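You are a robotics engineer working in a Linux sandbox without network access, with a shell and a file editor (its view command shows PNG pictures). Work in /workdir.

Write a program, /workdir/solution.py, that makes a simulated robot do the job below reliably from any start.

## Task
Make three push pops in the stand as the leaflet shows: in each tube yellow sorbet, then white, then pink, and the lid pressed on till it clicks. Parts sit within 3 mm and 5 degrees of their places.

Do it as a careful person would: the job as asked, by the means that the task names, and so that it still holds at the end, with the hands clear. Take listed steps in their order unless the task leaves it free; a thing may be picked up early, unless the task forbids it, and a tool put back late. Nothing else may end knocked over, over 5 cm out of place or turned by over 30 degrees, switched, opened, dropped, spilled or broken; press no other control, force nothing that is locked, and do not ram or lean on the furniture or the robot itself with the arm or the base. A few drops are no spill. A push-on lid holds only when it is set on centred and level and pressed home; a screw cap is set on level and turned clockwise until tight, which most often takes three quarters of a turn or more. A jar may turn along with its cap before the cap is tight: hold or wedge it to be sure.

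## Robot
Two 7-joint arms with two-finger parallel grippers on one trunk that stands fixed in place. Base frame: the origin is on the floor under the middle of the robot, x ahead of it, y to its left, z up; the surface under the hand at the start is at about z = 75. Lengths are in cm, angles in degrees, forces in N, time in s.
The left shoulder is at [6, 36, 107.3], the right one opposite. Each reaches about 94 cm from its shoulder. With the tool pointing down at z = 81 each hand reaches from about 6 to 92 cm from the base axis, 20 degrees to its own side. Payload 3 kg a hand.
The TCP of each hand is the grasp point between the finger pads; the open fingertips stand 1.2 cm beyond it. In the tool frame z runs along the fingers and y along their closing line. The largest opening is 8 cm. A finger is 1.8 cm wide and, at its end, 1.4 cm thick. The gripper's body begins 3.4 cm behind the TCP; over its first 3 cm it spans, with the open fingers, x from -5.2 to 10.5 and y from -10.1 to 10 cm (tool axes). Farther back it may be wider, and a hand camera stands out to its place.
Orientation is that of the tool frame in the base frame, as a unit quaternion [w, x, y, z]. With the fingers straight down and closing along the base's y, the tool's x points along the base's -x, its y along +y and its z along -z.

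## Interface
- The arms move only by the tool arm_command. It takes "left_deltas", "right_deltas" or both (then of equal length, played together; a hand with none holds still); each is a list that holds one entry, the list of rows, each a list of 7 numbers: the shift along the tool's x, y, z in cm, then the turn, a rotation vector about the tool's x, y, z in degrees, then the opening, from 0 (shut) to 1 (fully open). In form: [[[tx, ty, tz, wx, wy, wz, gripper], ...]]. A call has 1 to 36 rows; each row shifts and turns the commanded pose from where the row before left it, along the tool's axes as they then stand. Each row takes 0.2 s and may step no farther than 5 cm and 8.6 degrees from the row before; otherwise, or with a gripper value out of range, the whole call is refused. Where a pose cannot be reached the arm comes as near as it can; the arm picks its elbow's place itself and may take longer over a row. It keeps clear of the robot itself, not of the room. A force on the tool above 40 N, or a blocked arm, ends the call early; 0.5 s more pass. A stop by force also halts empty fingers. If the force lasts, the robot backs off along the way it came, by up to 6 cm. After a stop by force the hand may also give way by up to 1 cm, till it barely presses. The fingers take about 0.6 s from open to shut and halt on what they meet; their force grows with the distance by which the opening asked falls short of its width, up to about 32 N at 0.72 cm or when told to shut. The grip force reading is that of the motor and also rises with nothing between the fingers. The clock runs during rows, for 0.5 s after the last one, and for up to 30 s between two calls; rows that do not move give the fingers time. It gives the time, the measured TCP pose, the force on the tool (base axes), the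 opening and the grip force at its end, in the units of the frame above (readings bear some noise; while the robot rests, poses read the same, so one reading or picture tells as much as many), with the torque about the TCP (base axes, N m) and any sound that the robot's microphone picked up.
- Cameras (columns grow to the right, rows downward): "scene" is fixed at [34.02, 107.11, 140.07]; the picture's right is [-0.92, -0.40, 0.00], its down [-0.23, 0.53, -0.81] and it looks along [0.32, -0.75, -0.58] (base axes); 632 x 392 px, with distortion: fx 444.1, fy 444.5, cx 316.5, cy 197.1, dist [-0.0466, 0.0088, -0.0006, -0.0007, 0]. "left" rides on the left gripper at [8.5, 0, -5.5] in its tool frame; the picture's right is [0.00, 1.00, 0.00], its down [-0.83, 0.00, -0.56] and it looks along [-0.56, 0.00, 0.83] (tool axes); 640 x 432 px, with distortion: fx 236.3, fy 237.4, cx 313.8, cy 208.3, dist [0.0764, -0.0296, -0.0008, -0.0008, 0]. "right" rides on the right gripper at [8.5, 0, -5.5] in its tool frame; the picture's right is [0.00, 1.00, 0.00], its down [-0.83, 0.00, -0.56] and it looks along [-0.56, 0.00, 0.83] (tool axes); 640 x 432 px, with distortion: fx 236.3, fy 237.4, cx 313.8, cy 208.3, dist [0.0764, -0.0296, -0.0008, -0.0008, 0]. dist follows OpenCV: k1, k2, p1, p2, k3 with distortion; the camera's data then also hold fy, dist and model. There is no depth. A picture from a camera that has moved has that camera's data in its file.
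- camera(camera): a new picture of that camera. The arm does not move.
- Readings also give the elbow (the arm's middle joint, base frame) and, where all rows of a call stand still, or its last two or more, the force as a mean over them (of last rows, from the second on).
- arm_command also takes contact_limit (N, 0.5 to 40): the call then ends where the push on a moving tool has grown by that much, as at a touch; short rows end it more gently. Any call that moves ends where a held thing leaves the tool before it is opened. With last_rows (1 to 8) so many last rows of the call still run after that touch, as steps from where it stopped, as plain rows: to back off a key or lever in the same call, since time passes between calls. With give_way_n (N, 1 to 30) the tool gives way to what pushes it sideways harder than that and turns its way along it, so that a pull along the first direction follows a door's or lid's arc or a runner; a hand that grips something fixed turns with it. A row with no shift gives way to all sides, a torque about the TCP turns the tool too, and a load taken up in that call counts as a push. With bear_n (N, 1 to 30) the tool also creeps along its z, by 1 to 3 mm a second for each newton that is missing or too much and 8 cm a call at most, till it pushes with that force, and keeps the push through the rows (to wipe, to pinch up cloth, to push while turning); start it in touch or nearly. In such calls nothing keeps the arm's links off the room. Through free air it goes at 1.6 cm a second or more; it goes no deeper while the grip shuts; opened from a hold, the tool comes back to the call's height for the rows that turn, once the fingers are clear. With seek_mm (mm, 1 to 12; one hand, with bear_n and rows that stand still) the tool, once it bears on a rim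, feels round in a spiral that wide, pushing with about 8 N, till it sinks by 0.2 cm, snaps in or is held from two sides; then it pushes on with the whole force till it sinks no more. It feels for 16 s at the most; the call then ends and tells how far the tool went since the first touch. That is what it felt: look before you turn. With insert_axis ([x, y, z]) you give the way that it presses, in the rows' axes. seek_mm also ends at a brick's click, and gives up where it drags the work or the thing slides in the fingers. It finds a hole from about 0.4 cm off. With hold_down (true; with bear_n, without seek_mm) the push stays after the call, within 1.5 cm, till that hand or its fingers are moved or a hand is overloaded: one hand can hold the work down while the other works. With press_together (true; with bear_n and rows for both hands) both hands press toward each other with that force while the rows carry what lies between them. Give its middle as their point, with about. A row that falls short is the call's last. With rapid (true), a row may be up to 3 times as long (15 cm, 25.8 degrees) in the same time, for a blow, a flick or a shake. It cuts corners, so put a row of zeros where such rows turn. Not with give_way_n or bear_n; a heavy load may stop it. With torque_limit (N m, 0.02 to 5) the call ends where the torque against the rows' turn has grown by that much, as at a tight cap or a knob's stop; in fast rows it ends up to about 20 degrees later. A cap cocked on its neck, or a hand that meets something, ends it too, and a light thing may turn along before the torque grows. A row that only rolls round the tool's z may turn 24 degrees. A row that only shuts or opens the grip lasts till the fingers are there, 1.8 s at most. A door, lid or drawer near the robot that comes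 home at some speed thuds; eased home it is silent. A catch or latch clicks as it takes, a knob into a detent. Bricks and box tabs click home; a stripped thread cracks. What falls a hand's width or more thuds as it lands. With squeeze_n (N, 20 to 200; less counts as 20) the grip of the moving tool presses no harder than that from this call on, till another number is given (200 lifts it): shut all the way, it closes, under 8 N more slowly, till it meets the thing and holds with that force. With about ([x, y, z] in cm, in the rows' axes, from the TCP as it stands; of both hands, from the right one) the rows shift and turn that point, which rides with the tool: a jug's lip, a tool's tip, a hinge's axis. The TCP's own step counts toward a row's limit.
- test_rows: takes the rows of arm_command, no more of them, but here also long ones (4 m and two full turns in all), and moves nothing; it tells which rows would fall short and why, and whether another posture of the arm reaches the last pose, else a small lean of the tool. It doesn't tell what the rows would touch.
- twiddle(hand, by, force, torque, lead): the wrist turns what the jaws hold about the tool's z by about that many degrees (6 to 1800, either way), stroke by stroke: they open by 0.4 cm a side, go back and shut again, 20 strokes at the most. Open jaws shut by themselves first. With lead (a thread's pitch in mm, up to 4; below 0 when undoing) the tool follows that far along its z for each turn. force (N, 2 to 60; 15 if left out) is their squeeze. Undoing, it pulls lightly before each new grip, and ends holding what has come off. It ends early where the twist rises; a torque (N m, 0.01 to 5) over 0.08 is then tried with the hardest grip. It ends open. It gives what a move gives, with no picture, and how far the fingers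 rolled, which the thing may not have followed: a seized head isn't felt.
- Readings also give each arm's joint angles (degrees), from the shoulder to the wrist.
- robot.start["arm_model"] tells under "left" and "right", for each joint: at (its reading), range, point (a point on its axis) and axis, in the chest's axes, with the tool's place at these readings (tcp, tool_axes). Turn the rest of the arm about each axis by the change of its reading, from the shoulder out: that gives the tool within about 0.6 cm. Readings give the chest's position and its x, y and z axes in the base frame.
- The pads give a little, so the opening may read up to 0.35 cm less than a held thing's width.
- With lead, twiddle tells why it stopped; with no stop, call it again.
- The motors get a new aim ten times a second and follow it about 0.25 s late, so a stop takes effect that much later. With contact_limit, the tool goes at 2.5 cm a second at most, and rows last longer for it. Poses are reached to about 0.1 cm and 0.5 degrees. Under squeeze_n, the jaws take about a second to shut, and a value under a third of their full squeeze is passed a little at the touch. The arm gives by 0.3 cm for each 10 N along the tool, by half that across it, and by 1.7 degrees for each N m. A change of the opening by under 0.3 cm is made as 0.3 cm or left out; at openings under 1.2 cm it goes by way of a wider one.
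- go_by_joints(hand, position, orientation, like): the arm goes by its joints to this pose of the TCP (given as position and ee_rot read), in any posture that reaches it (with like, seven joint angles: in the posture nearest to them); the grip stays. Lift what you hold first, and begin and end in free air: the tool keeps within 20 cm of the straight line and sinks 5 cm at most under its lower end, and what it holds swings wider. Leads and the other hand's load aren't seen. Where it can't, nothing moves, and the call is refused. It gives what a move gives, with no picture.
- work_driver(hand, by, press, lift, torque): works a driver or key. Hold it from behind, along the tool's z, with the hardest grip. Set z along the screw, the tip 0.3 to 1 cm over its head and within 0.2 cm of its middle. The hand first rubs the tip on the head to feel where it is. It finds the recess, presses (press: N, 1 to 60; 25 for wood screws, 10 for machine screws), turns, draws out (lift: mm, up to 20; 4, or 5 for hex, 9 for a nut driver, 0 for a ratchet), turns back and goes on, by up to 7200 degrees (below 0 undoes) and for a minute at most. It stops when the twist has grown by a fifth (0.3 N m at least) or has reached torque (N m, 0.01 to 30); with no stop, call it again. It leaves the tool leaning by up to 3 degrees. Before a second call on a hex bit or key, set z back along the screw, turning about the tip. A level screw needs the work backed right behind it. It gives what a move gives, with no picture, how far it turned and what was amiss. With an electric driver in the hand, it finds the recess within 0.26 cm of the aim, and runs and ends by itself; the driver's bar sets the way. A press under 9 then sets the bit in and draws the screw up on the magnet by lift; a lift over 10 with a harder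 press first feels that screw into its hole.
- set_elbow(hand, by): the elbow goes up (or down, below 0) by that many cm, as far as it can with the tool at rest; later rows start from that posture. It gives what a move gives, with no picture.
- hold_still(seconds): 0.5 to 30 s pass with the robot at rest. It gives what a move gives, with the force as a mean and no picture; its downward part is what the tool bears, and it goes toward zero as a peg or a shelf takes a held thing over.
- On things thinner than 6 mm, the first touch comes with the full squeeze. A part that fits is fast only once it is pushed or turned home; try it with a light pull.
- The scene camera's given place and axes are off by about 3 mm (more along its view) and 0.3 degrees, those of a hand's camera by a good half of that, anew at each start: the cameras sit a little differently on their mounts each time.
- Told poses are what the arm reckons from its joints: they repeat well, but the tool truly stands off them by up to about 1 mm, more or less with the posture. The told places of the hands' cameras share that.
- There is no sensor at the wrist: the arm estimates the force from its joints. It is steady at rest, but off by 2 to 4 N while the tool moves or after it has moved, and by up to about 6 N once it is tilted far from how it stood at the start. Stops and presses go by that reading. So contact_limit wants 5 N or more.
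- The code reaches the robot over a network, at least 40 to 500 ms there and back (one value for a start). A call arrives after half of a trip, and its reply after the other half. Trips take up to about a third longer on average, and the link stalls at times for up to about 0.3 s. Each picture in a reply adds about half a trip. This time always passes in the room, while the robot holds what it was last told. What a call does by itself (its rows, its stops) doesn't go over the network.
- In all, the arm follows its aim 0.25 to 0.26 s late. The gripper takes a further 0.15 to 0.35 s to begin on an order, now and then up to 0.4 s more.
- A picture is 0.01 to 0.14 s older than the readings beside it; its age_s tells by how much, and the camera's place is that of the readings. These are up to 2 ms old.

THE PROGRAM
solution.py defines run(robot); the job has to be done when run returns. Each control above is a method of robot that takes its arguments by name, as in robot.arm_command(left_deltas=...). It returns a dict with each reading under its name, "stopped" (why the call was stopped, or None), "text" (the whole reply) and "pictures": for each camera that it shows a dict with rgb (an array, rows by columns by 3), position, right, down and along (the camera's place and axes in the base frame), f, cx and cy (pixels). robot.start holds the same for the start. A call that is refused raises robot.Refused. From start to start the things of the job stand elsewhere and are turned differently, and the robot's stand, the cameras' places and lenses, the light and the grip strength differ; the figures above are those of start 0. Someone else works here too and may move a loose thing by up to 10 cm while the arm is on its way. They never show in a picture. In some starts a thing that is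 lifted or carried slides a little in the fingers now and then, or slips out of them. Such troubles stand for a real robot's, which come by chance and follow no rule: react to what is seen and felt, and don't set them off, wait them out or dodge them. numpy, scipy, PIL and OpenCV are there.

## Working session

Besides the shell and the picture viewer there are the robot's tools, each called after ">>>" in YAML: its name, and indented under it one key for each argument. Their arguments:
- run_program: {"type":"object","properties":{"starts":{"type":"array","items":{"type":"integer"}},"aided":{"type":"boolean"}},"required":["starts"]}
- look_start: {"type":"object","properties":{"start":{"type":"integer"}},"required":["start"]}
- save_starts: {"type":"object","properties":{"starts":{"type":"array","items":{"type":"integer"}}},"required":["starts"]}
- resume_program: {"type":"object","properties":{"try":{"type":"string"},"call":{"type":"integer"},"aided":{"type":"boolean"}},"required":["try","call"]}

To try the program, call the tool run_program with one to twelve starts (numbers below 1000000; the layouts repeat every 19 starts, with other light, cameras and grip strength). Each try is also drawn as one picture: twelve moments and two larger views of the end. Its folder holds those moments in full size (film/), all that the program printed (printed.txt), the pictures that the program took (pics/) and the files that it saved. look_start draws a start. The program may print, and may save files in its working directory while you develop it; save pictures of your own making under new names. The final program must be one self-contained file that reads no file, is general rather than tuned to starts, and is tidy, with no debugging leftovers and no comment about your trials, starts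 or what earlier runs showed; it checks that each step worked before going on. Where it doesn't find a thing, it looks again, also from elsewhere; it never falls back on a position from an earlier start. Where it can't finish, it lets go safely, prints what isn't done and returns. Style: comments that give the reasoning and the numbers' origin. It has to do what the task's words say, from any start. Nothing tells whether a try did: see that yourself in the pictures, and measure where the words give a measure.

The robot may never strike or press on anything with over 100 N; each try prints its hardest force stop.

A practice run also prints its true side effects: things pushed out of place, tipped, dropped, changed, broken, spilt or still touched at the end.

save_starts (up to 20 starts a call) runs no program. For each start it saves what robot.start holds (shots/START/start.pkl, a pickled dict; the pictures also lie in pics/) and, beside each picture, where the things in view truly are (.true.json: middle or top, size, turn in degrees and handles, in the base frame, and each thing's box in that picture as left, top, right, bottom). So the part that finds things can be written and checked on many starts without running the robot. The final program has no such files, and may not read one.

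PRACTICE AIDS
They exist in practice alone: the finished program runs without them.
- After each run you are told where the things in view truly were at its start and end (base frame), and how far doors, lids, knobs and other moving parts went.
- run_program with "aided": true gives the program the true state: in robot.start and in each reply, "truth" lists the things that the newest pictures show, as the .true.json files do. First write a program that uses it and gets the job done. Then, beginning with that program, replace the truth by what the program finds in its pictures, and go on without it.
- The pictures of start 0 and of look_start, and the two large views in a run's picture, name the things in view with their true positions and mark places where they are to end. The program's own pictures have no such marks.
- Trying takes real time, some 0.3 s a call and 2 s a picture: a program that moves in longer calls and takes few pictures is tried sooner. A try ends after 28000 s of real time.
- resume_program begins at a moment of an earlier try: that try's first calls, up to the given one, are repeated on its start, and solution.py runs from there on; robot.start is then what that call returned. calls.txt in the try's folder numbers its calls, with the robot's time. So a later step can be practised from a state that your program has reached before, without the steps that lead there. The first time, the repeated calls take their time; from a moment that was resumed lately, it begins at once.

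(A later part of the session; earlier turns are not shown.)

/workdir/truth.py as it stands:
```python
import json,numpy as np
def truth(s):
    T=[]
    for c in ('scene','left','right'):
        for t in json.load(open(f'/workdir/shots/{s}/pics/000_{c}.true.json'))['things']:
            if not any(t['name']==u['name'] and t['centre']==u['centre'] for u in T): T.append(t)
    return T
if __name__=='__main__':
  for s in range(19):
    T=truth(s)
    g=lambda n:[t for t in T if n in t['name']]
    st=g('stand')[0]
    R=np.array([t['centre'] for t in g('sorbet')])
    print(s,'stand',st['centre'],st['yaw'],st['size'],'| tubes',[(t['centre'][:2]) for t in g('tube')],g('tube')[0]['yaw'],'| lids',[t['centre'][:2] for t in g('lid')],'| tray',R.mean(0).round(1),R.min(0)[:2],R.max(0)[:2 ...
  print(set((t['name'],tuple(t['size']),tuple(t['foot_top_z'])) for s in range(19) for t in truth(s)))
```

>>> save_starts:
  starts: [19,20,21,22,23,24,25,26,27,28,29,30,31,32,33,34,35,36,37]

```text
shots/19: start.pkl, pics/000_scene.true.json, pics/000_right.true.json, pics/000_left.true.json
shots/20: start.pkl, pics/000_scene.true.json, pics/000_right.true.json, pics/000_left.true.json
shots/21: start.pkl, pics/000_scene.true.json, pics/000_right.true.json, pics/000_left.true.json
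shots/22: start.pkl, pics/000_scene.true.json, pics/000_right.true.json, pics/000_left.true.json
shots/23: start.pkl, pics/000_scene.true.json, pics/000_right.true.json, pics/000_left.true.json
shots/24: start.pkl, pics/000_scene.true.json, pics/000_right.true.json, pics/000_left.true.json
shots/25: start.pkl, pics/000_scene.true.json, pics/000_right.true.json, pics/000_left.true.json
shots/26: start.pkl, pics/000_scene.true.json, pics/000_right.true.json, pics/000_left.true.json
shots/27: start.pkl, pics/000_scene.true.json, pics/000_right.true.json, pics/000_left.true.json
shots/28: start.pkl, pics/000_scene.true.json, pics/000_right.true.json, pics/000_left.true.json
shots/29: start.pkl, pics/000_scene.true.json, pics/000_right.true.json, pics/000_left.true.json
shots/30: start.pkl, pics/000_scene.true.json, pics/000_right.true.json, pics/000_left.true.json
shots/31: start.pkl, pics/000_scene.true.json, pics/000_right.true.json, pics/000_left.true.json
shots/32: start.pkl, pics/000_scene.true.json, pics/000_right.true.json, pics/000_left.true.json
shots/33: start.pkl, pics/000_scene.true.json, pics/000_right.true.json, pics/000_left.true.json
shots/34: start.pkl, pics/000_scene.true.json, pics/000_right.true.json, pics/000_left.true.json
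shots/35: start.pkl, pics/000_scene.true.json, pics/000_right.true.json, pics/000_left.true.json
shots/36: start.pkl, pics/000_scene.true.json, pics/000_right.true.json, pics/000_left.true.json
shots/37: start.pkl, pics/000_scene.true.json, pics/000_right.true.json, pics/000_left.true.json
```

```bash
cd /workdir; python3 - <<'E'
from truth import *
L=np.array([6,36]);Rr=np.array([6,-36])
d=lambda p,s:round(float(np.hypot(*(np.array(p[:2])-s))))
for s in range(19):
    T=truth(s); g=lambda n:[t for t in T if n in t['name']]
    st=g('stand')[0]; a=np.radians(st['yaw']); H=[np.array(st['centre'][:2])+k*7.2*np.array([np.cos(a),np.sin(a)]) for k in(-1,0,1)]
    tu=[np.array(t['centre'][:2])+5*np.array([np.cos(np.radians(t['yaw']+90)),np.sin(np.radians(t['yaw']+90))]) for t in g('tube')]
    print(s,'holes L',[d(h,L) for h in H],'R',[d(h,Rr) for h in H],'mouth',[d(t,L) for t in tu],'lids',[(d(t['centre'],L),d(t['centre'],Rr)) for t in g('lid')],'Y',[d(t['centre'],L) for t in g('passion')],'W',[d(t['centre'],L) for t in g('coco')],'P',[(d(t['centre'],L),d(t['centre'],Rr)) for t in g('rasp')])
for s in (0,19,8,27):
    T=truth(s); print(s,[t['centre'] for t in T if 'sorbet' not in t['name']])
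E
```

```text
0 holes L [49, 53, 58] R [83, 90, 97] mouth [79, 76, 74] lids [(83, 126), (49, 104), (71, 106)] Y [60, 65, 70] W [64, 69, 75] P [(70, 85), (74, 83), (79, 82)]
1 holes L [52, 50, 50] R [87, 80, 74] mouth [65, 63, 63] lids [(70, 103), (64, 89), (71, 86)] Y [57, 58, 60] W [64, 65, 67] P [(71, 68), (72, 62), (74, 56)]
2 holes L [42, 50, 57] R [83, 87, 91] mouth [71, 67, 63] lids [(67, 95), (75, 111), (75, 93)] Y [57, 64, 70] W [61, 67, 73] P [(66, 75), (71, 74), (77, 74)]
3 holes L [44, 45, 46] R [84, 78, 72] mouth [64, 64, 65] lids [(62, 82), (65, 96), (71, 91)] Y [63, 63, 64] W [70, 70, 71] P [(77, 73), (77, 67), (78, 61)]
4 holes L [66, 59, 51] R [96, 91, 86] mouth [85, 83, 81] lids [(58, 100), (79, 107), (78, 99)] Y [59, 62, 65] W [66, 68, 71] P [(72, 86), (75, 82), (78, 79)]
5 holes L [48, 53, 59] R [78, 85, 91] mouth [77, 74, 73] lids [(52, 101), (85, 126), (72, 101)] Y [64, 65, 66] W [72, 72, 73] P [(78, 83), (79, 78), (80, 73)]
6 holes L [62, 59, 56] R [80, 84, 88] mouth [80, 77, 74] lids [(77, 108), (73, 90), (75, 99)] Y [72, 73, 74] W [79, 80, 81] P [(86, 83), (87, 78), (87, 73)]
7 holes L [52, 53, 55] R [87, 81, 76] mouth [72, 71, 70] lids [(71, 95), (38, 80), (69, 83)] Y [64, 68, 72] W [71, 74, 78] P [(77, 81), (80, 78), (84, 75)]
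8 holes L [49, 50, 53] R [85, 79, 74] mouth [67, 65, 64] lids [(63, 90), (67, 99), (91, 87)] Y [58, 59, 61] W [65, 66, 68] P [(72, 71), (73, 66), (74, 60)]
9 holes L [44, 46, 50] R [74, 81, 88] mouth [77, 72, 67] lids [(62, 100), (67, 97), (68, 89)] Y [58, 62, 67] W [65, 68, 72] P [(71, 80), (74, 76), (78, 73)]
10 holes L [56, 54, 53] R [85, 89, 94] mouth [78, 74, 72] lids [(68, 109), (67, 98), (72, 94)] Y [65, 65, 66] W [72, 72, 72] P [(79, 86), (79, 81), (79, 75)]
11 holes L [49, 50, 52] R [81, 88, 95] mouth [74, 70, 65] lids [(79, 124), (67, 104), (70, 98)] Y [60, 64, 68] W [66, 69, 73] P [(72, 87), (75, 84), (79, 81)]
12 holes L [40, 42, 45] R [85, 79, 75] mouth [72, 69, 67] lids [(57, 92), (70, 95), (68, 81)] Y [58, 63, 68] W [63, 68, 73] P [(69, 72), (73, 69), (78, 67)]
13 holes L [47, 54, 61] R [78, 82, 86] mouth [73, 71, 70] lids [(56, 92), (39, 84), (73, 83)] Y [50, 54, 59] W [56, 60, 64] P [(62, 73), (66, 69), (70, 65)]
14 holes L [40, 47, 53] R [76, 83, 89] mouth [64, 61, 58] lids [(65, 104), (70, 99), (70, 92)] Y [52, 57, 63] W [57, 62, 67] P [(63, 70), (67, 67), (72, 64)]
15 holes L [49, 50, 53] R [84, 79, 74] mouth [65, 64, 65] lids [(73, 107), (62, 92), (70, 85)] Y [56, 62, 68] W [61, 66, 72] P [(66, 70), (71, 68), (76, 67)]
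16 holes L [59, 59, 60] R [91, 85, 79] mouth [78, 77, 77] lids [(72, 103), (76, 98), (74, 88)] Y [63, 67, 71] W [69, 73, 77] P [(75, 79), (78, 76), (82, 73)]
17 holes L [46, 52, 58] R [86, 87, 88] mouth [65, 60, 55] lids [(73, 108), (72, 100), (72, 94)] Y [49, 55, 62] W [52, 58, 65] P [(56, 73), (62, 72), (68, 71)]
18 holes L [50, 43, 36] R [89, 86, 84] mouth [69, 62, 57] lids [(68, 102), (53, 75), (64, 86)] Y [57, 63, 69] W [61, 66, 72] P [(66, 73), (71, 71), (76, 70)]
0 [[58.9, 37.0, 78.9], [72.1, 70.2, 78.0], [72.1, 63.0, 78.0], [72.1, 55.8, 78.0], [85.2, 61.9, 75.7], [50.0, 58.2, 75.7], [77.2, 41.9, 75.7]]
19 [[58.9, 37.0, 78.9], [72.1, 70.2, 78.0], [72.1, 63.0, 78.0], [72.1, 55.8, 78.0], [85.2, 61.9, 75.7], [50.0, 58.2, 75.7], [77.2, 41.9, 75.7]]
8 [[55.4, 26.0, 78.9], [61.5, 63.4, 78.0], [62.4, 56.2, 78.0], [63.4, 49.1, 78.0], [68.7, 28.1, 75.7], [73.0, 37.1, 75.7], [87.2, -4.4, 75.7]]
27 [[55.4, 26.0, 78.9], [61.5, 63.4, 78.0], [62.4, 56.2, 78.0], [63.4, 49.1, 78.0], [68.7, 28.1, 75.7], [73.0, 37.1, 75.7], [87.2, -4.4, 75.7]]
```

```bash
mkdir -p /workdir/dev; cd /workdir/dev; cat > xlib.py <<'E'
import numpy as np, cv2, pickle, time
from scipy.spatial.transform import Rotation as Rot
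def quat2R(q): return Rot.from_quat([q[1],q[2],q[3],q[0]]).as_matrix()
def R2quat(R):
    q=Rot.from_matrix(R).as_quat(); return [float(q[3]),float(q[0]),float(q[1]),float(q[2])]
def rz(a): return Rot.from_euler('z',a,degrees=True).as_matrix()
def ry(a): return Rot.from_euler('y',a,degrees=True).as_matrix()
def rx(a): return Rot.from_euler('x',a,degrees=True).as_matrix()
DOWN=np.diag([-1.,1,-1])
def ori(yaw=0,lean=0,roll=0):
    # lean>0: fingers point away from the camera's side
    return rz(yaw)@DOWN@ry(-lean)@rx(roll)
class X:
    def __init__(s,robot):
        s.r=robot; s.last=robot.start; s.g={'left':1.,'right':1.}; s.n=0; s.log=[]
    def pose(s,h): return np.array(s.last[h+'_position']),quat2R(s.last[h+'_ee_rot'])
    def rows(s,h,p,R,g=None,step=3.,rs=7.,n=None):
        p0,R0=s.pose(h); p=np.array(p,float)
        if g is not None: s.g[h]=g
        w=Rot.from_matrix(R0.T@R).as_rotvec()
        n=n or max(1,int(np.ceil(max(np.linalg.norm(p-p0)/step,np.degrees(np.linalg.norm(w))/rs))))
        out=[]
        for i in range(n):
            Ri=R0@Rot.from_rotvec(w*i/n).as_matrix()
            out.append([*(Ri.T@(p-p0)/n),*np.degrees(w/n),s.g[h]])
        return [[float(v) for v in r] for r in out]
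    def cmd(s,h,rows,**kw):
        s.last=s.r.arm_command(**{h+'_deltas':[rows]},**kw); return s.last
    def move(s,h,p,R,g=None,step=3.,rs=7.,n=None,**kw):
        rows=s.rows(h,p,R,g,step,rs,n)
        for i in range(0,len(rows),36): s.cmd(h,rows[i:i+36],**kw)
        q,Q=s.pose(h)
        print('move',h,np.round(p,2),'err',np.round(q-p,2),'ang %.2f'%np.degrees(Rot.from_matrix(Q.T@R).magnitude()),s.brief(h))
    def brief(s,h):
        l=s.last
        return 't %.1f F %s M %s w %s gf %s j %s stop %s pics %s'%(l['time'],l[h+'_ft_force'],l[h+'_moment'],l[h+'_gripper_width'],l[h+'_grip_force'],l[h+'_joint angles'],l['stopped'],list(l.get('pictures',{})))
    def grip(s,h,g,n=1,**kw):
        s.g[h]=g; s.cmd(h,[[0,0,0,0,0,0,g]]*n,**kw); print('grip',g,s.brief(h))
    def pic(s,c,tag):
        r=s.r.camera(camera=c); p=r['pictures'][c]
        d=dict(tag=tag,cam=c,pic=p,truth=r.get('truth'),state={k:v for k,v in s.last.items() if k not in('pictures','truth')},reply={k:v for k,v in r.items() if k not in('pictures','truth')})
        pickle.dump(d,open('x_%s.pkl'%tag,'wb')); return p
E
cat > e1.py <<'E'
def run(robot):
    x=X(robot); L='left'; Rr='right'
    x.move(L,[62,63,92],ori(0)); print(x.last['text']); print(list(x.last))
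    x.pic(L,'tubesA')
    r=robot.camera(camera='left'); print(r['text']); print(list(r))
    x.move(L,[74,63,84.5],ori(0)); x.pic(L,'tubesB')
    x.move(L,[66,63,90],ori(0,-25)); x.pic(L,'tubesC')
    x.move(L,[66,52,90],ori(80,0)); x.pic(L,'tubesD')
    x.move(L,[58.9,37,90],ori(-37,0)); x.pic(L,'standA')
    x.move(L,[52,37,92],ori(-37,-30)); x.pic(L,'standB')
    x.move(L,[50,44,92],ori(-37,25)); x.pic(L,'standC')
    x.move(L,[50,58.2,90],ori(0)); x.move(L,[50,58.2,80],ori(0)); x.pic(L,'lidA')
    x.move(L,[50,58.2,100],ori(0));
    x.move(L,[66,35,100],ori(0,30)); x.pic(L,'leaflet')
    x.move(Rr,[48,-20,103],ori(0))
    x.move(L,[64,7,88],ori(-25)); x.pic(L,'trayA')
    x.move(L,[60,10.7,81],ori(-25)); x.pic(L,'trayB')
    x.move(L,[55,20,105],ori(0)); x.pic('scene','s1')
    x.move(Rr,[52,-8,108],ori(90,50)); x.pic(Rr,'handA')
    x.move(L,[55,20,105],ori(-90)); x.pic(Rr,'handB')
    x.grip(L,0.); x.pic(Rr,'handC'); x.pic(L,'shut')
    for i in range(4):
        x.cmd(L,[[0,0,0,0,0,0,0]]); print(x.last['left_position'],x.last['left_ee_rot'],x.last['time'])
    for i in range(4):
        x.cmd(L,[[0.02,0,0,0,0,0,0]]); print(x.last['left_position'],x.last['left_ee_rot'],x.last['time'])
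    print(robot.test_rows(left_deltas=[[[0,-50,0,0,0,0,0]]])['text'])
    print(robot.test_rows(left_deltas=[[[0,50,0,0,0,0,0]]]))
E
cat xlib.py e1.py > ../solution.py
```

```text
(no output)
```

>>> run_program:
  starts: [0]
  aided: true

```text
start 0: the program ran to its end; ended at 59 s after 45 calls; force stops 0; side effects: none; picture: runs/003_start0/film.png
truly, at the start (base frame, cm): push pop stand middle [58.9, 37.0, 78.9], turned 53.0 degrees; push pop tube middle [72.1, 70.2, 78.0], turned -90.0 degrees; passion fruit sorbet round middle [59.9, 10.7, 76.5], turned -67.0 degrees; coconut sorbet round middle [66.3, 13.4, 76.5], turned -67.0 degrees; raspberry sorbet round middle [72.8, 16.1, 76.5], turned -67.0 degrees; push pop tube middle [72.1, 63.0, 78.0], turned -90.0 degrees; passion fruit sorbet round middle [62.6, 4.3, 76.5], turned -67.0 degrees; coconut sorbet round middle [69.0, 7.0, 76.5], turned -67.0 degrees; raspberry sorbet round middle [75.5, 9.7, 76.5], turned -67.0 degrees; push pop tube middle [72.1, 55.8, 78.0], turned -90.0 degrees; passion fruit sorbet round middle [65.2, -2.2, 76.5], turned -67.0 degrees; coconut sorbet round middle [71.7, 0.5, 76.5], turned -67.0 degrees; raspberry sorbet round middle [78.2, 3.2, 76.5], turned -67.0 degrees; push pop lid middle [85.2, 61.9, 75.7], turned -67.0 degrees; push pop lid middle [50.0, 58.2, 75.7], turned 122.0 degrees; push pop lid middle [77.2, 41.9, 75.7], turned 82.0 degrees
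truly, at the end (base frame, cm): push pop stand middle [58.9, 37.0, 78.9], turned 53.0 degrees; push pop tube middle [72.1, 70.2, 78.0], turned -90.0 degrees; passion fruit sorbet round middle [59.9, 10.7, 76.5], turned -67.0 degrees; coconut sorbet round middle [66.3, 13.4, 76.5], turned -67.0 degrees; raspberry sorbet round middle [72.8, 16.1, 76.5], turned -67.0 degrees; push pop tube middle [72.1, 63.0, 78.0], turned -90.0 degrees; passion fruit sorbet round middle [62.6, 4.3, 76.5], turned -67.0 degrees; coconut sorbet round middle [69.0, 7.0, 76.5], turned -67.0 degrees; raspberry sorbet round middle [75.5, 9.7, 76.5], turned -67.0 degrees; push pop tube middle [72.1, 55.8, 78.0], turned -90.0 degrees; passion fruit sorbet round middle [65.2, -2.2, 76.5], turned -67.0 degrees; coconut sorbet round middle [71.7, 0.5, 76.5], turned -67.0 degrees; raspberry sorbet round middle [78.2, 3.2, 76.5], turned -67.0 degrees; push pop lid middle [85.2, 61.9, 75.7], turned -67.0 degrees; push pop lid middle [50.0, 58.2, 75.7], turned 122.0 degrees; push pop lid middle [77.2, 41.9, 75.7], turned 82.0 degrees
2 cm and 0.0 degrees; no clear posture reaches the last pose from here)', 'left hand would fall short': 'row 1 (row 1: the arm is stretched; short by 22.2 cm and 0.0 degrees; no clear posture reaches the last pose from here)', 'truth': [{'name': 'push pop stand', 'centre': [58.9, 37.0, 78.9], 'size': [23.0, 11.0, 7.8], 'yaw': 53.0, 'tilt': 0, 'foot_top_z': [75.0, 82.8]}, {'name': 'push pop tube', 'centre': [72.1, 70.2, 78.0], 'size': [4.8, 4.8, 14.2], 'yaw': -90.0, 'tilt': 90, 'foot_top_z': [75.1, 80.8]}, {'name': 'passion fruit sorbet round', 'centre': [59.9, 10.7, 76.5], 'size': [4.2, 4.2, 2.2], 'yaw': -67.0, 'tilt': 0, 'foot_top_z': [75.4, 77.5]}, {'name': 'coconut sorbet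 round', 'centre': [66.3, 13.4, 76.5], 'size': [4.2, 4.2, 2.2], 'yaw': -67.0, 'tilt': 0, 'foot_top_z': [75.4, 77.5]}, {'name': 'raspberry sorbet round', 'centre': [72.8, 16.1, 76.5], 'size': [4.2, 4.2, 2.2], 'yaw': -67.0, 'tilt': 0, 'foot_top_z': [75.4, 77.5]}, {'name': 'push pop tube', 'centre': [72.1, 63.0, 78.0], 'size': [4.8, 4.8, 14.2], 'yaw': -90.0, 'tilt': 90, 'foot_top_z': [75.1, 80.8]}, {'name': 'passion fruit sorbet round', 'centre': [62.6, 4.3, 76.5], 'size': [4.2, 4.2, 2.2], 'yaw': -67.0, 'tilt': 0, 'foot_top_z': [75.4, 77.5]}, {'name': 'coconut sorbet round', 'centre': [69.0, 7.0, 76.5], 'size': [4.2, 4.2, 2.2], 'yaw': -67.0, 'tilt': 0, 'foot_top_z': [75.4, 77.5]}, {'name': 'raspberry sorbet round', 'centre': [75.5, 9.7, 76.5], 'size': [4.2, 4.2, 2.2], 'yaw': -67.0, 'tilt': 0, 'foot_top_z': [75.4, 77.5]}, {'name': 'push pop tube', 'centre': [72.1, 55.8, 78.0], 'size': [4.8, 4.8, 14.2], 'yaw': -90.0, 'tilt': 90, 'foot_top_z': [75.1, 80.8]}, {'name': 'passion fruit sorbet round', 'centre': [65.2, -2.2, 76.5], 'size': [4.2, 4.2, 2.2], 'yaw': -67.0, 'tilt': 0, 'foot_top_z': [75.4, 77.5]}, {'name': 'coconut sorbet round', 'centre': [71.7, 0.5, 76.5], 'size': [4.2, 4.2, 2.2], 'yaw': -67.0, 'tilt': 0, 'foot_top_z': [75.4, 77.5]}, {'name': 'raspberry sorbet round', 'centre': [78.2, 3.2, 76.5], 'size': [4.2, 4.2, 2.2], 'yaw': -67.0, 'tilt': 0, 'foot_top_z': [75.4, 77.5]}, {'name': 'push pop lid', 'centre': [85.2, 61.9, 75.7], 'size': [5.4, 5.4, 1.4], 'yaw': -67.0, 'tilt': 0, 'foot_top_z': [75.0, 76.3]}, {'name': 'push pop lid', 'centre': [50.0, 58.2, 75.7], 'size': [5.4, 5.4, 1.4], 'yaw': 122.0, 'tilt': 0, 'foot_top_z': [75.0, 76.3]}, {'name': 'push pop lid', 'centre': [77.2, 41.9, 75.7], 'size': [5.4, 5.4, 1.4], 'yaw': 82.0, 'tilt': 0, 'foot_top_z': [75.0, 76.3]}],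 'pictures': {}}
```

```bash
cd /workdir; ls runs/003_start0 runs/003_start0/pics | head -70 | tr '\n' ' '; cut -c1-260 runs/003_start0/printed.txt; cat > dev/show.py <<'E'
import sys,pickle,cv2,numpy as np
def load(run,tag): return pickle.load(open(f'/workdir/runs/{run}/x_{tag}.pkl','rb'))
def sheet(ims,out,cols=2,scale=1):
    h=max(i.shape[0] for i in ims); w=max(i.shape[1] for i in ims)
    ims=[cv2.copyMakeBorder(i,0,h-i.shape[0],0,w-i.shape[1],0) for i in ims]
    while len(ims)%cols: ims.append(ims[0]*0)
    S=np.vstack([np.hstack(ims[i:i+cols]) for i in range(0,len(ims),cols)])
    if scale!=1: S=cv2.resize(S,None,fx=scale,fy=scale,interpolation=cv2.INTER_CUBIC)
    cv2.imwrite('/workdir/view/'+out+'.png',S)
if __name__=='__main__':
    ims=[]
    for t in sys.argv[3:]:
        im=load(sys.argv[1],t)['pic']['rgb'][:,:,::-1].copy(); cv2.putText(im,t,(5,20),0,0.6,(0,0,255),2); ims.append(im)
    sheet(ims,sys.argv[2])
E
python3 dev/show.py 003_start0 a tubesA tubesB tubesC tubesD standA standB;  python3 dev/show.py 003_start0 b standC lidA leaflet trayA trayB shut; python3 dev/show.py 003_start0 c handA handB handC s1
```

```text
runs/003_start0: calls.txt film film.png pics printed.txt solution.py x_handA.pkl x_handB.pkl x_handC.pkl x_leaflet.pkl x_lidA.pkl x_s1.pkl x_shut.pkl x_standA.pkl x_standB.pkl x_standC.pkl x_trayA.pkl x_trayB.pkl x_tubesA.pkl x_tubesB.pkl x_tubesC.pkl x_tubesD.pkl  runs/003_start0/pics: 000_left.json 000_left.png 000_right.json 000_right.png 000_scene.json 000_scene.png 002_left.json 002_left.png 003_left.json 003_left.png 006_left.json 006_left.png 008_left.json 008_left.png 011_left.json 011_left.png 013_left.json 013_left.png 016_left.json 016_left.png 018_left.json 018_left.png 022_left.json 022_left.png 026_left.json 026_left.png 030_left.json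 030_left.png 032_left.json 032_left.png 034_scene.json 034_scene.png 036_right.json 036_right.png 039_right.json 039_right.png 041_right.json 041_right.png 042_left.json 042_left.png move left [62 63 92] err [0.05 0.03 0.12] ang 0.16 t 3.1 F [0.1, -1.5, 1.2] M [0.18, -0.21, 0.35] w 8.01 gf 0.1 j [-17.3, 23.2, -9.0, 110.5, 4.9, 46.8, -29.0] stop None pics []
time: 3.1
left_position: [62.05, 63.03, 92.12]
left_ee_rot: [0.0, 0.001, 1.0, -0.001]
left_ft_force: [0.1, -1.5, 1.2]
left_moment: [0.18, -0.21, 0.35]
left_gripper_width: 8.01
left_grip_force: 0.1
left_joint angles: [-17.3, 23.2, -9.0, 110.5, 4.9, 46.8, -29.0]
left_elbow: [24.6, 43.19, 133.1]
right_position: [48.48, -0.57, 102.71]
right_ee_rot: [0.0, 0.0, 1.0, 0.0]
right_ft_force: [-1.0, -0.9, -0.6]
right_moment: [0.19, -0.04, 0.04]
right_gripper_width: 8.01
right_grip_force: 0.1
right_joint angles: [34.8, 3.6, 5.1, 120.9, -0.4, 55.5, 40.1]
right_elbow: [13.9, -29.58, 138.3]
left joints allow a turn about the tool's z of: [190.0, -180.0]
chest position: [-0.03, -0.02, 107.29]
chest axes: [[1.0, 0.0, 0.0002], [0.0, 1.0, 0.0002], [-0.0002, -0.0002, 1.0]]
['stopped', 'text', 'time', 'left_position', 'left_ee_rot', 'left_ft_force', 'left_moment', 'left_gripper_width', 'left_grip_force', 'left_joint angles', 'left_elbow', 'right_position', 'right_ee_rot', 'right_ft_force', 'right_moment', 'right_gripper_width', '
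taken
['stopped', 'text', 'taken', 'truth', 'pictures']
move left [74.  63.  84.5] err [-0.02 -0.01 -0.09] ang 0.11 t 5.7 F [-0.7, 0.1, -0.3] M [0.02, -0.24, 0.09] w 8.01 gf 0.1 j [-16.7, 48.3, -6.6, 80.0, 6.2, 52.2, -24.9] stop None pics []
move left [66 63 90] err [-0.03 -0.06  0.07] ang 0.33 t 7.5 F [-2.0, -0.2, -1.0] M [0.22, -0.28, 0.15] w 8.01 gf 0.1 j [-13.8, 45.3, -11.1, 74.6, -1.7, 83.5, -22.6] stop None pics []
move left [66 52 90] err [ 0.   -0.01  0.01] ang 0.36 t 11.2 F [-1.1, -0.3, -0.1] M [0.07, -0.31, 0.09] w 8.01 gf 0.0 j [4.6, 26.4, -20.8, 110.7, 12.8, 45.5, 56.7] stop None pics []
move left [58.9 37.  90. ] err [ 0.01  0.02 -0.08] ang 0.57 t 15.7 F [0.6, 2.2, -0.3] M [-0.15, -0.12, 0.38] w 8.01 gf 0.1 j [0.0, 11.8, -1.0, 131.8, -0.2, 36.0, -37.8] stop None pics []
move left [52 37 92] err [-0.02  0.09  0.07] ang 0.40 t 17.8 F [0.5, -1.2, 0.3] M [0.11, -0.05, 0.11] w 8.01 gf 0.0 j [6.5, 11.8, -2.1, 125.3, -16.0, 69.6, -23.7] stop None pics []
move left [50 44 92] err [-0.01 -0.09  0.05] ang 0.42 t 20.5 F [0.4, -1.7, -0.3] M [0.26, -0.03, 0.41] w 8.01 gf 0.0 j [3.7, -5.0, -13.7, 153.4, 51.1, 21.4, -93.4] stop None pics []
move left [50.  58.2 90. ] err [ 0.01  0.02 -0.09] ang 0.28 t 23.0 F [1.3, -1.6, 0.1] M [0.07, 0.05, 0.19] w 8.01 gf 0.1 j [-5.9, 7.5, -20.5, 138.5, 4.7, 34.7, -30.3] stop None pics []
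move left [50.  58.2 80. ] err [0.03 0.01 0.05] ang 0.36 t 24.6 F [-0.4, 0.1, 0.7] M [-0.02, 0.08, 0.2] w 8.01 gf 0.1 j [-10.0, 22.3, -14.6, 137.4, 15.1, 21.7, -38.0] stop None pics []
move left [ 50.   58.2 100. ] err [-0.02  0.    0.01] ang 0.26 t 27.3 F [0.3, -0.5, -1.2] M [-0.01, -0.04, 0.36] w 8.01 gf 0.1 j [-5.7, -4.4, -20.9, 134.7, -2.0, 49.3, -25.1] stop None pics []
move left [ 66  35 100] err [ 0.1  -0.02 -0.09] ang 0.12 t 30.0 F [1.3, -2.3, -0.5] M [0.21, 0.09, 0.41] w 8.01 gf 0.0 j [8.6, 5.9, -7.6, 134.8, -0.2, 9.3, 1.4] stop None pics []
move right [ 48 -20 103] err [ 0.03 -0.02 -0.03] ang 0.11 t 32.5 F [-0.7, -0.3, -1.9] M [0.04, 0.06, 0.04] w 8.01 gf 0.2 j [25.0, -14.0, -4.1, 140.6, -1.1, 53.3, 21.6] stop None pics []
move left [64  7 88] err [ 0.04 -0.01  0.04] ang 0.21 t 35.5 F [-0.5, 2.8, -0.5] M [-0.35, -0.18, 0.27] w 8.01 gf 0.1 j [25.1, 30.7, 1.6, 104.6, -1.4, 44.7, 2.7] stop None pics []
move left [60.  10.7 81. ] err [ 0.01 -0.04  0.02] ang 0.29 t 37.2 F [0.2, -0.5, -0.1] M [0.16, -0.06, 0.32] w 8.01 gf 0.1 j [23.6, 31.5, 1.4, 116.7, -1.5, 31.7, 1.4] stop None pics []
move left [ 55  20 105] err [0.17 0.08 0.  ] ang 0.60 t 40.1 F [0.0, -0.3, -1.8] M [0.23, -0.19, 0.25] w 8.01 gf 0.2 j [20.5, -3.8, -2.6, 126.3, 0.2, 57.8, 17.4] stop None pics []
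move right [ 52  -8 108] err [-0.04  0.01 -0.02] ang 0.21 t 44.3 F [1.8, -0.7, -2.0] M [0.28, 0.1, 0.34] w 8.01 gf 0.0 j [60.8, -9.2, -38.6, 133.9, 58.3, 48.6, -107.3] stop None pics []
move left [ 55  20 105] err [ 0.03  0.07 -0.03] ang 0.34 t 48.0 F [-0.1, -1.0, 0.1] M [-0.06, 0.01, 0.3] w 8.01 gf 0.1 j [22.4, -4.1, -4.3, 126.6, -0.4, 57.5, -71.9] stop None pics []
grip 0.0 t 50.1 F [-0.3, -0.9, 0.0] M [-0.07, -0.02, 0.31] w 0.0 gf 25.3 j [22.4, -4.1, -4.3, 126.6, -0.5, 57.5, -71.7] stop None pics []
[55.04, 20.06, 104.97] [-0.001, 0.708, 0.706, 0.001] 51.8
[55.04, 20.06, 104.97] [-0.001, 0.708, 0.706, 0.001] 52.8
[55.04, 20.06, 104.97] [-0.001, 0.708, 0.706, 0.001] 53.7
[55.04, 20.06, 104.97] [-0.001, 0.708, 0.706, 0.001] 54.6
[55.04, 20.06, 104.97] [-0.001, 0.708, 0.706, 0.001] 55.6
[55.04, 20.06, 104.97] [-0.001, 0.708, 0.706, 0.001] 56.6
[55.01, 20.16, 104.99] [-0.001, 0.708, 0.706, 0.001] 57.5
[55.01, 20.15, 105.0] [-0.001, 0.708, 0.706, 0.001] 58.5
left hand would fall short: row 1 (row 1: the arm would meet the robot's body; short by 5.0 cm and 0.0 degrees; no clear posture reaches the last pose from here; it does with the tool turned by [11.0, 11.0, 0.0] degrees about the base axes)
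{'stopped': None, 'text': 'left hand would fall short: row 1 (row 1: the arm is stretched; short by 22.2 cm and 0.0 degrees; no clear posture reaches the last pose from here)', 'left hand would fall short': 'row 1 (row 1: the arm is stretched; short by 22.2 cm
```

View /workdir/view/a.png

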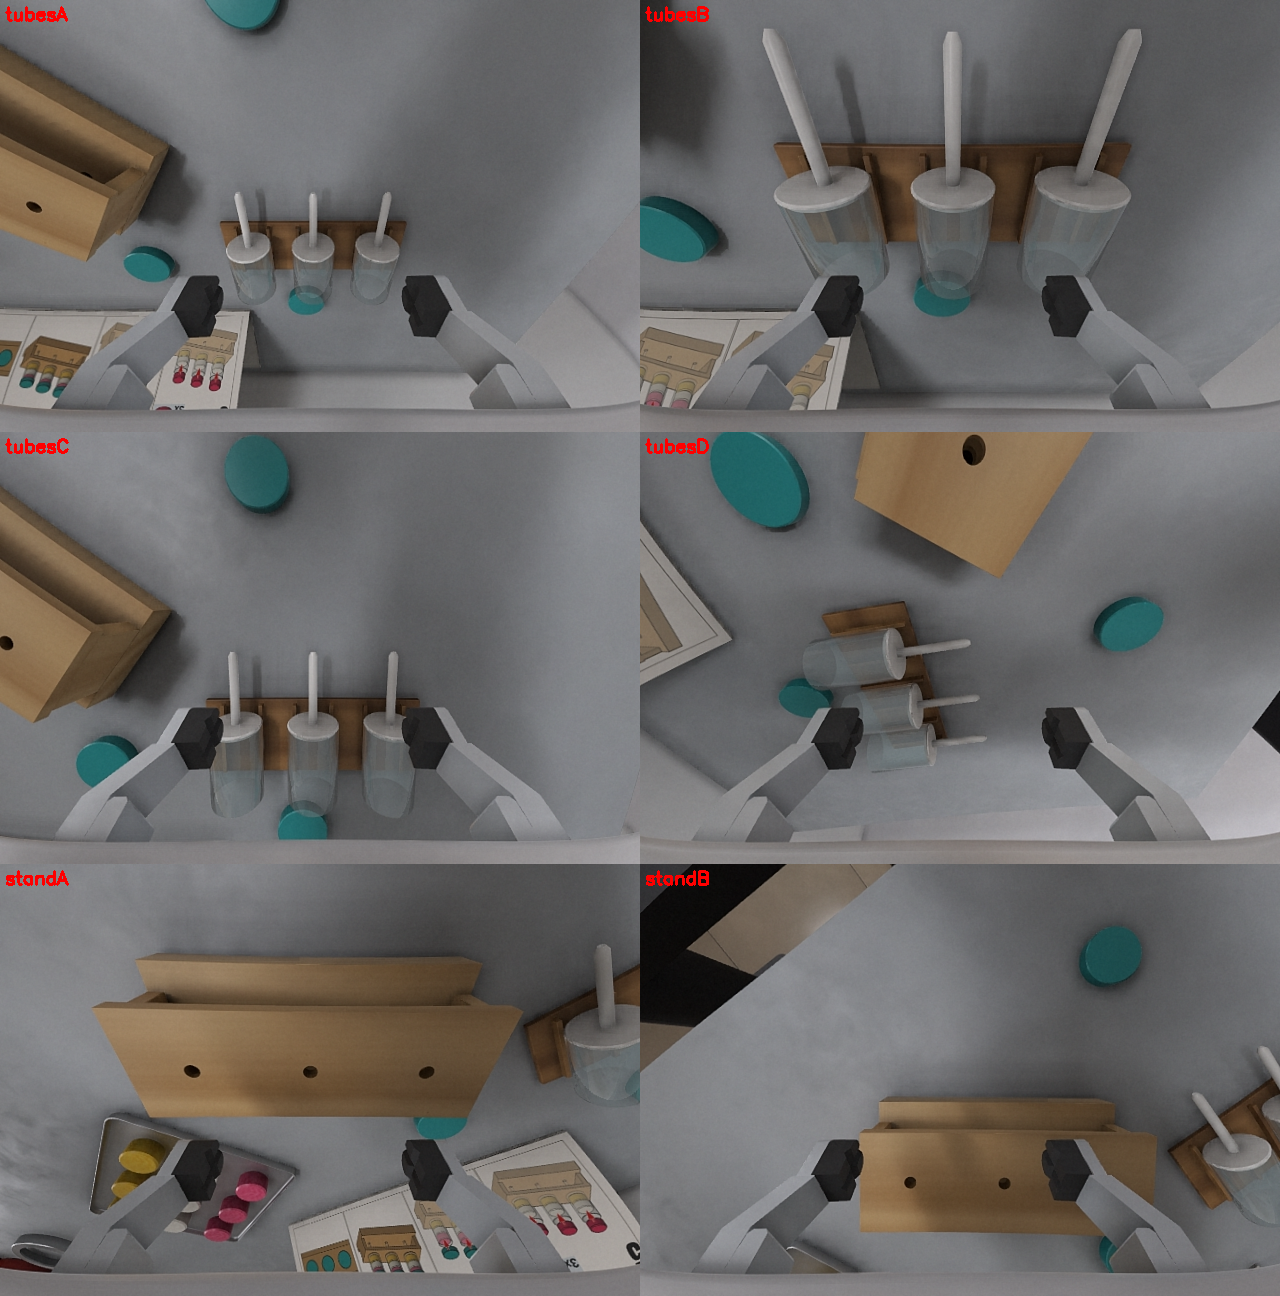

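View /workdir/view/b.png

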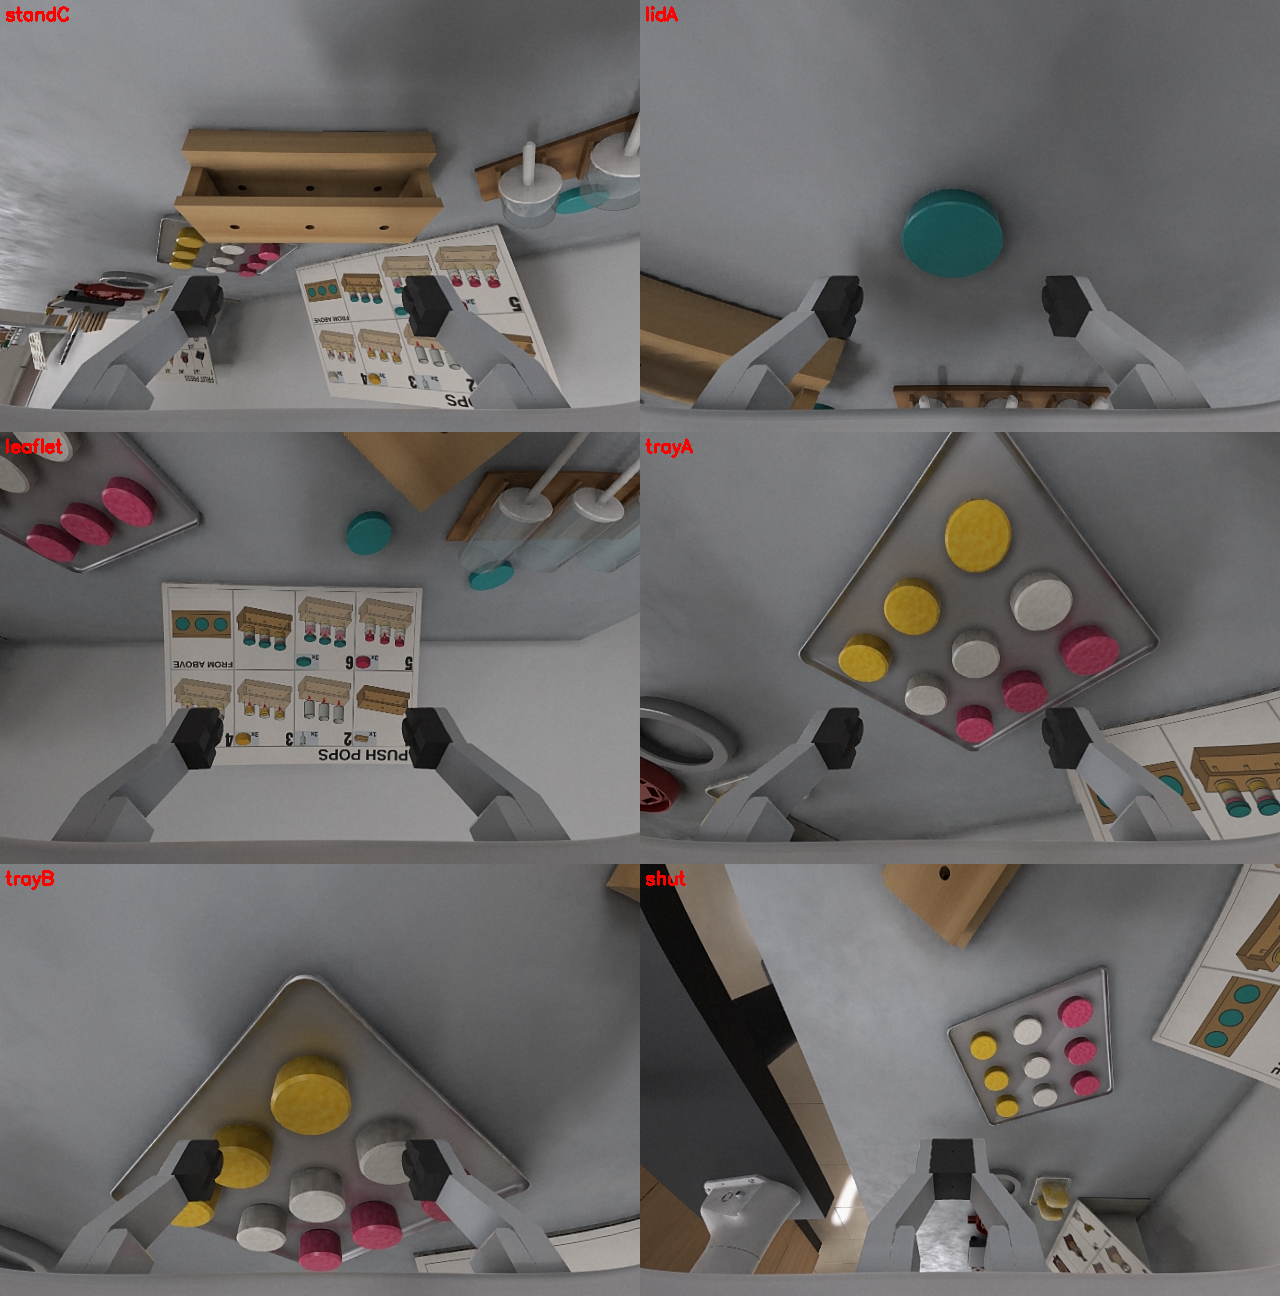

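View /workdir/view/c.png

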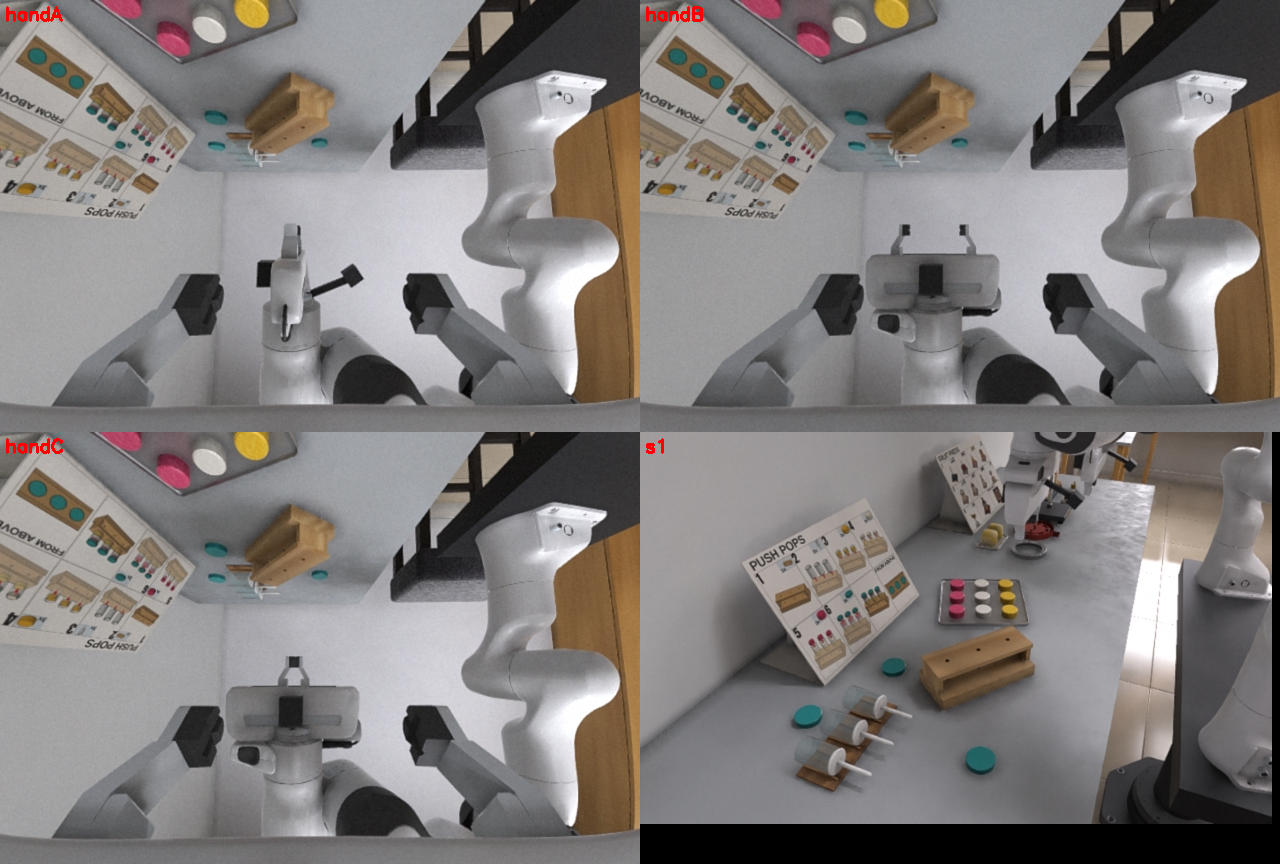

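```bash
cd /workdir/dev; cat > geo.py <<'E'
import numpy as np,cv2
from show import *
np.set_printoptions(precision=3,suppress=True,linewidth=160)
def KR(p): return np.array([[p['f'],0,p['cx']],[0,p['fy'],p['cy']],[0,0,1]]),np.array([p['right'],p['down'],p['along']])
def ray(p,uv):
    K,R=KR(p); n=cv2.undistortPoints(np.array(uv,float).reshape(-1,1,2),K,np.array(p['dist'])).reshape(-1,2)
    return np.c_[n,np.ones(len(n))]@R
def onplane(p,uv,n,d):
    r=ray(p,uv); n=np.array(n,float); c=np.array(p['position'])
    return c+r*((d-c@n)/(r@n))[:,None]
def onz(p,uv,z): return onplane(p,uv,[0,0,1],z)
def proj(p,P):
    K,R=KR(p); Q=(np.array(P,float).reshape(-1,3)-p['position'])@R.T
    return cv2.projectPoints(Q,np.zeros(3),np.zeros(3),K,np.array(p['dist']))[0].reshape(-1,2)
def zoom(p,x0,y0,x1,y1,k,gain=1.3,grid=10):
    im=p['rgb'][y0:y1,x0:x1,::-1].astype(np.float32)*gain
    im=cv2.resize(np.clip(im,0,255).astype(np.uint8),None,fx=k,fy=k,interpolation=cv2.INTER_CUBIC)
    for x in range(-(-x0//grid)*grid,x1,grid):
        X=int((x-x0+.5)*k); cv2.line(im,(X,0),(X,6),(0,0,255),1); cv2.putText(im,str(x),(X-10,16),0,0.33,(0,0,255),1)
    for y in range(-(-y0//grid)*grid,y1,grid):
        Y=int((y-y0+.5)*k); cv2.line(im,(0,Y),(6,Y),(0,0,255),1); cv2.putText(im,str(y),(8,Y+4),0,0.33,(0,0,255),1)
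    return im
E
python3 - <<'E'
from geo import *
r='003_start0'
a=zoom(load(r,'tubesB')['pic'],250,20,380,320,3)
b=zoom(load(r,'handA')['pic'],240,210,380,400,4)
c=zoom(load(r,'tubesD')['pic'],150,150,360,350,3,grid=20)
d=zoom(load(r,'standA')['pic'],290,190,330,225,8)
sheet([a,b],'a',2); 
sheet([c,zoom(load(r,'handB')['pic'],215,210,375,370,4)],'b',2)
E
```

```text
(no output)
```

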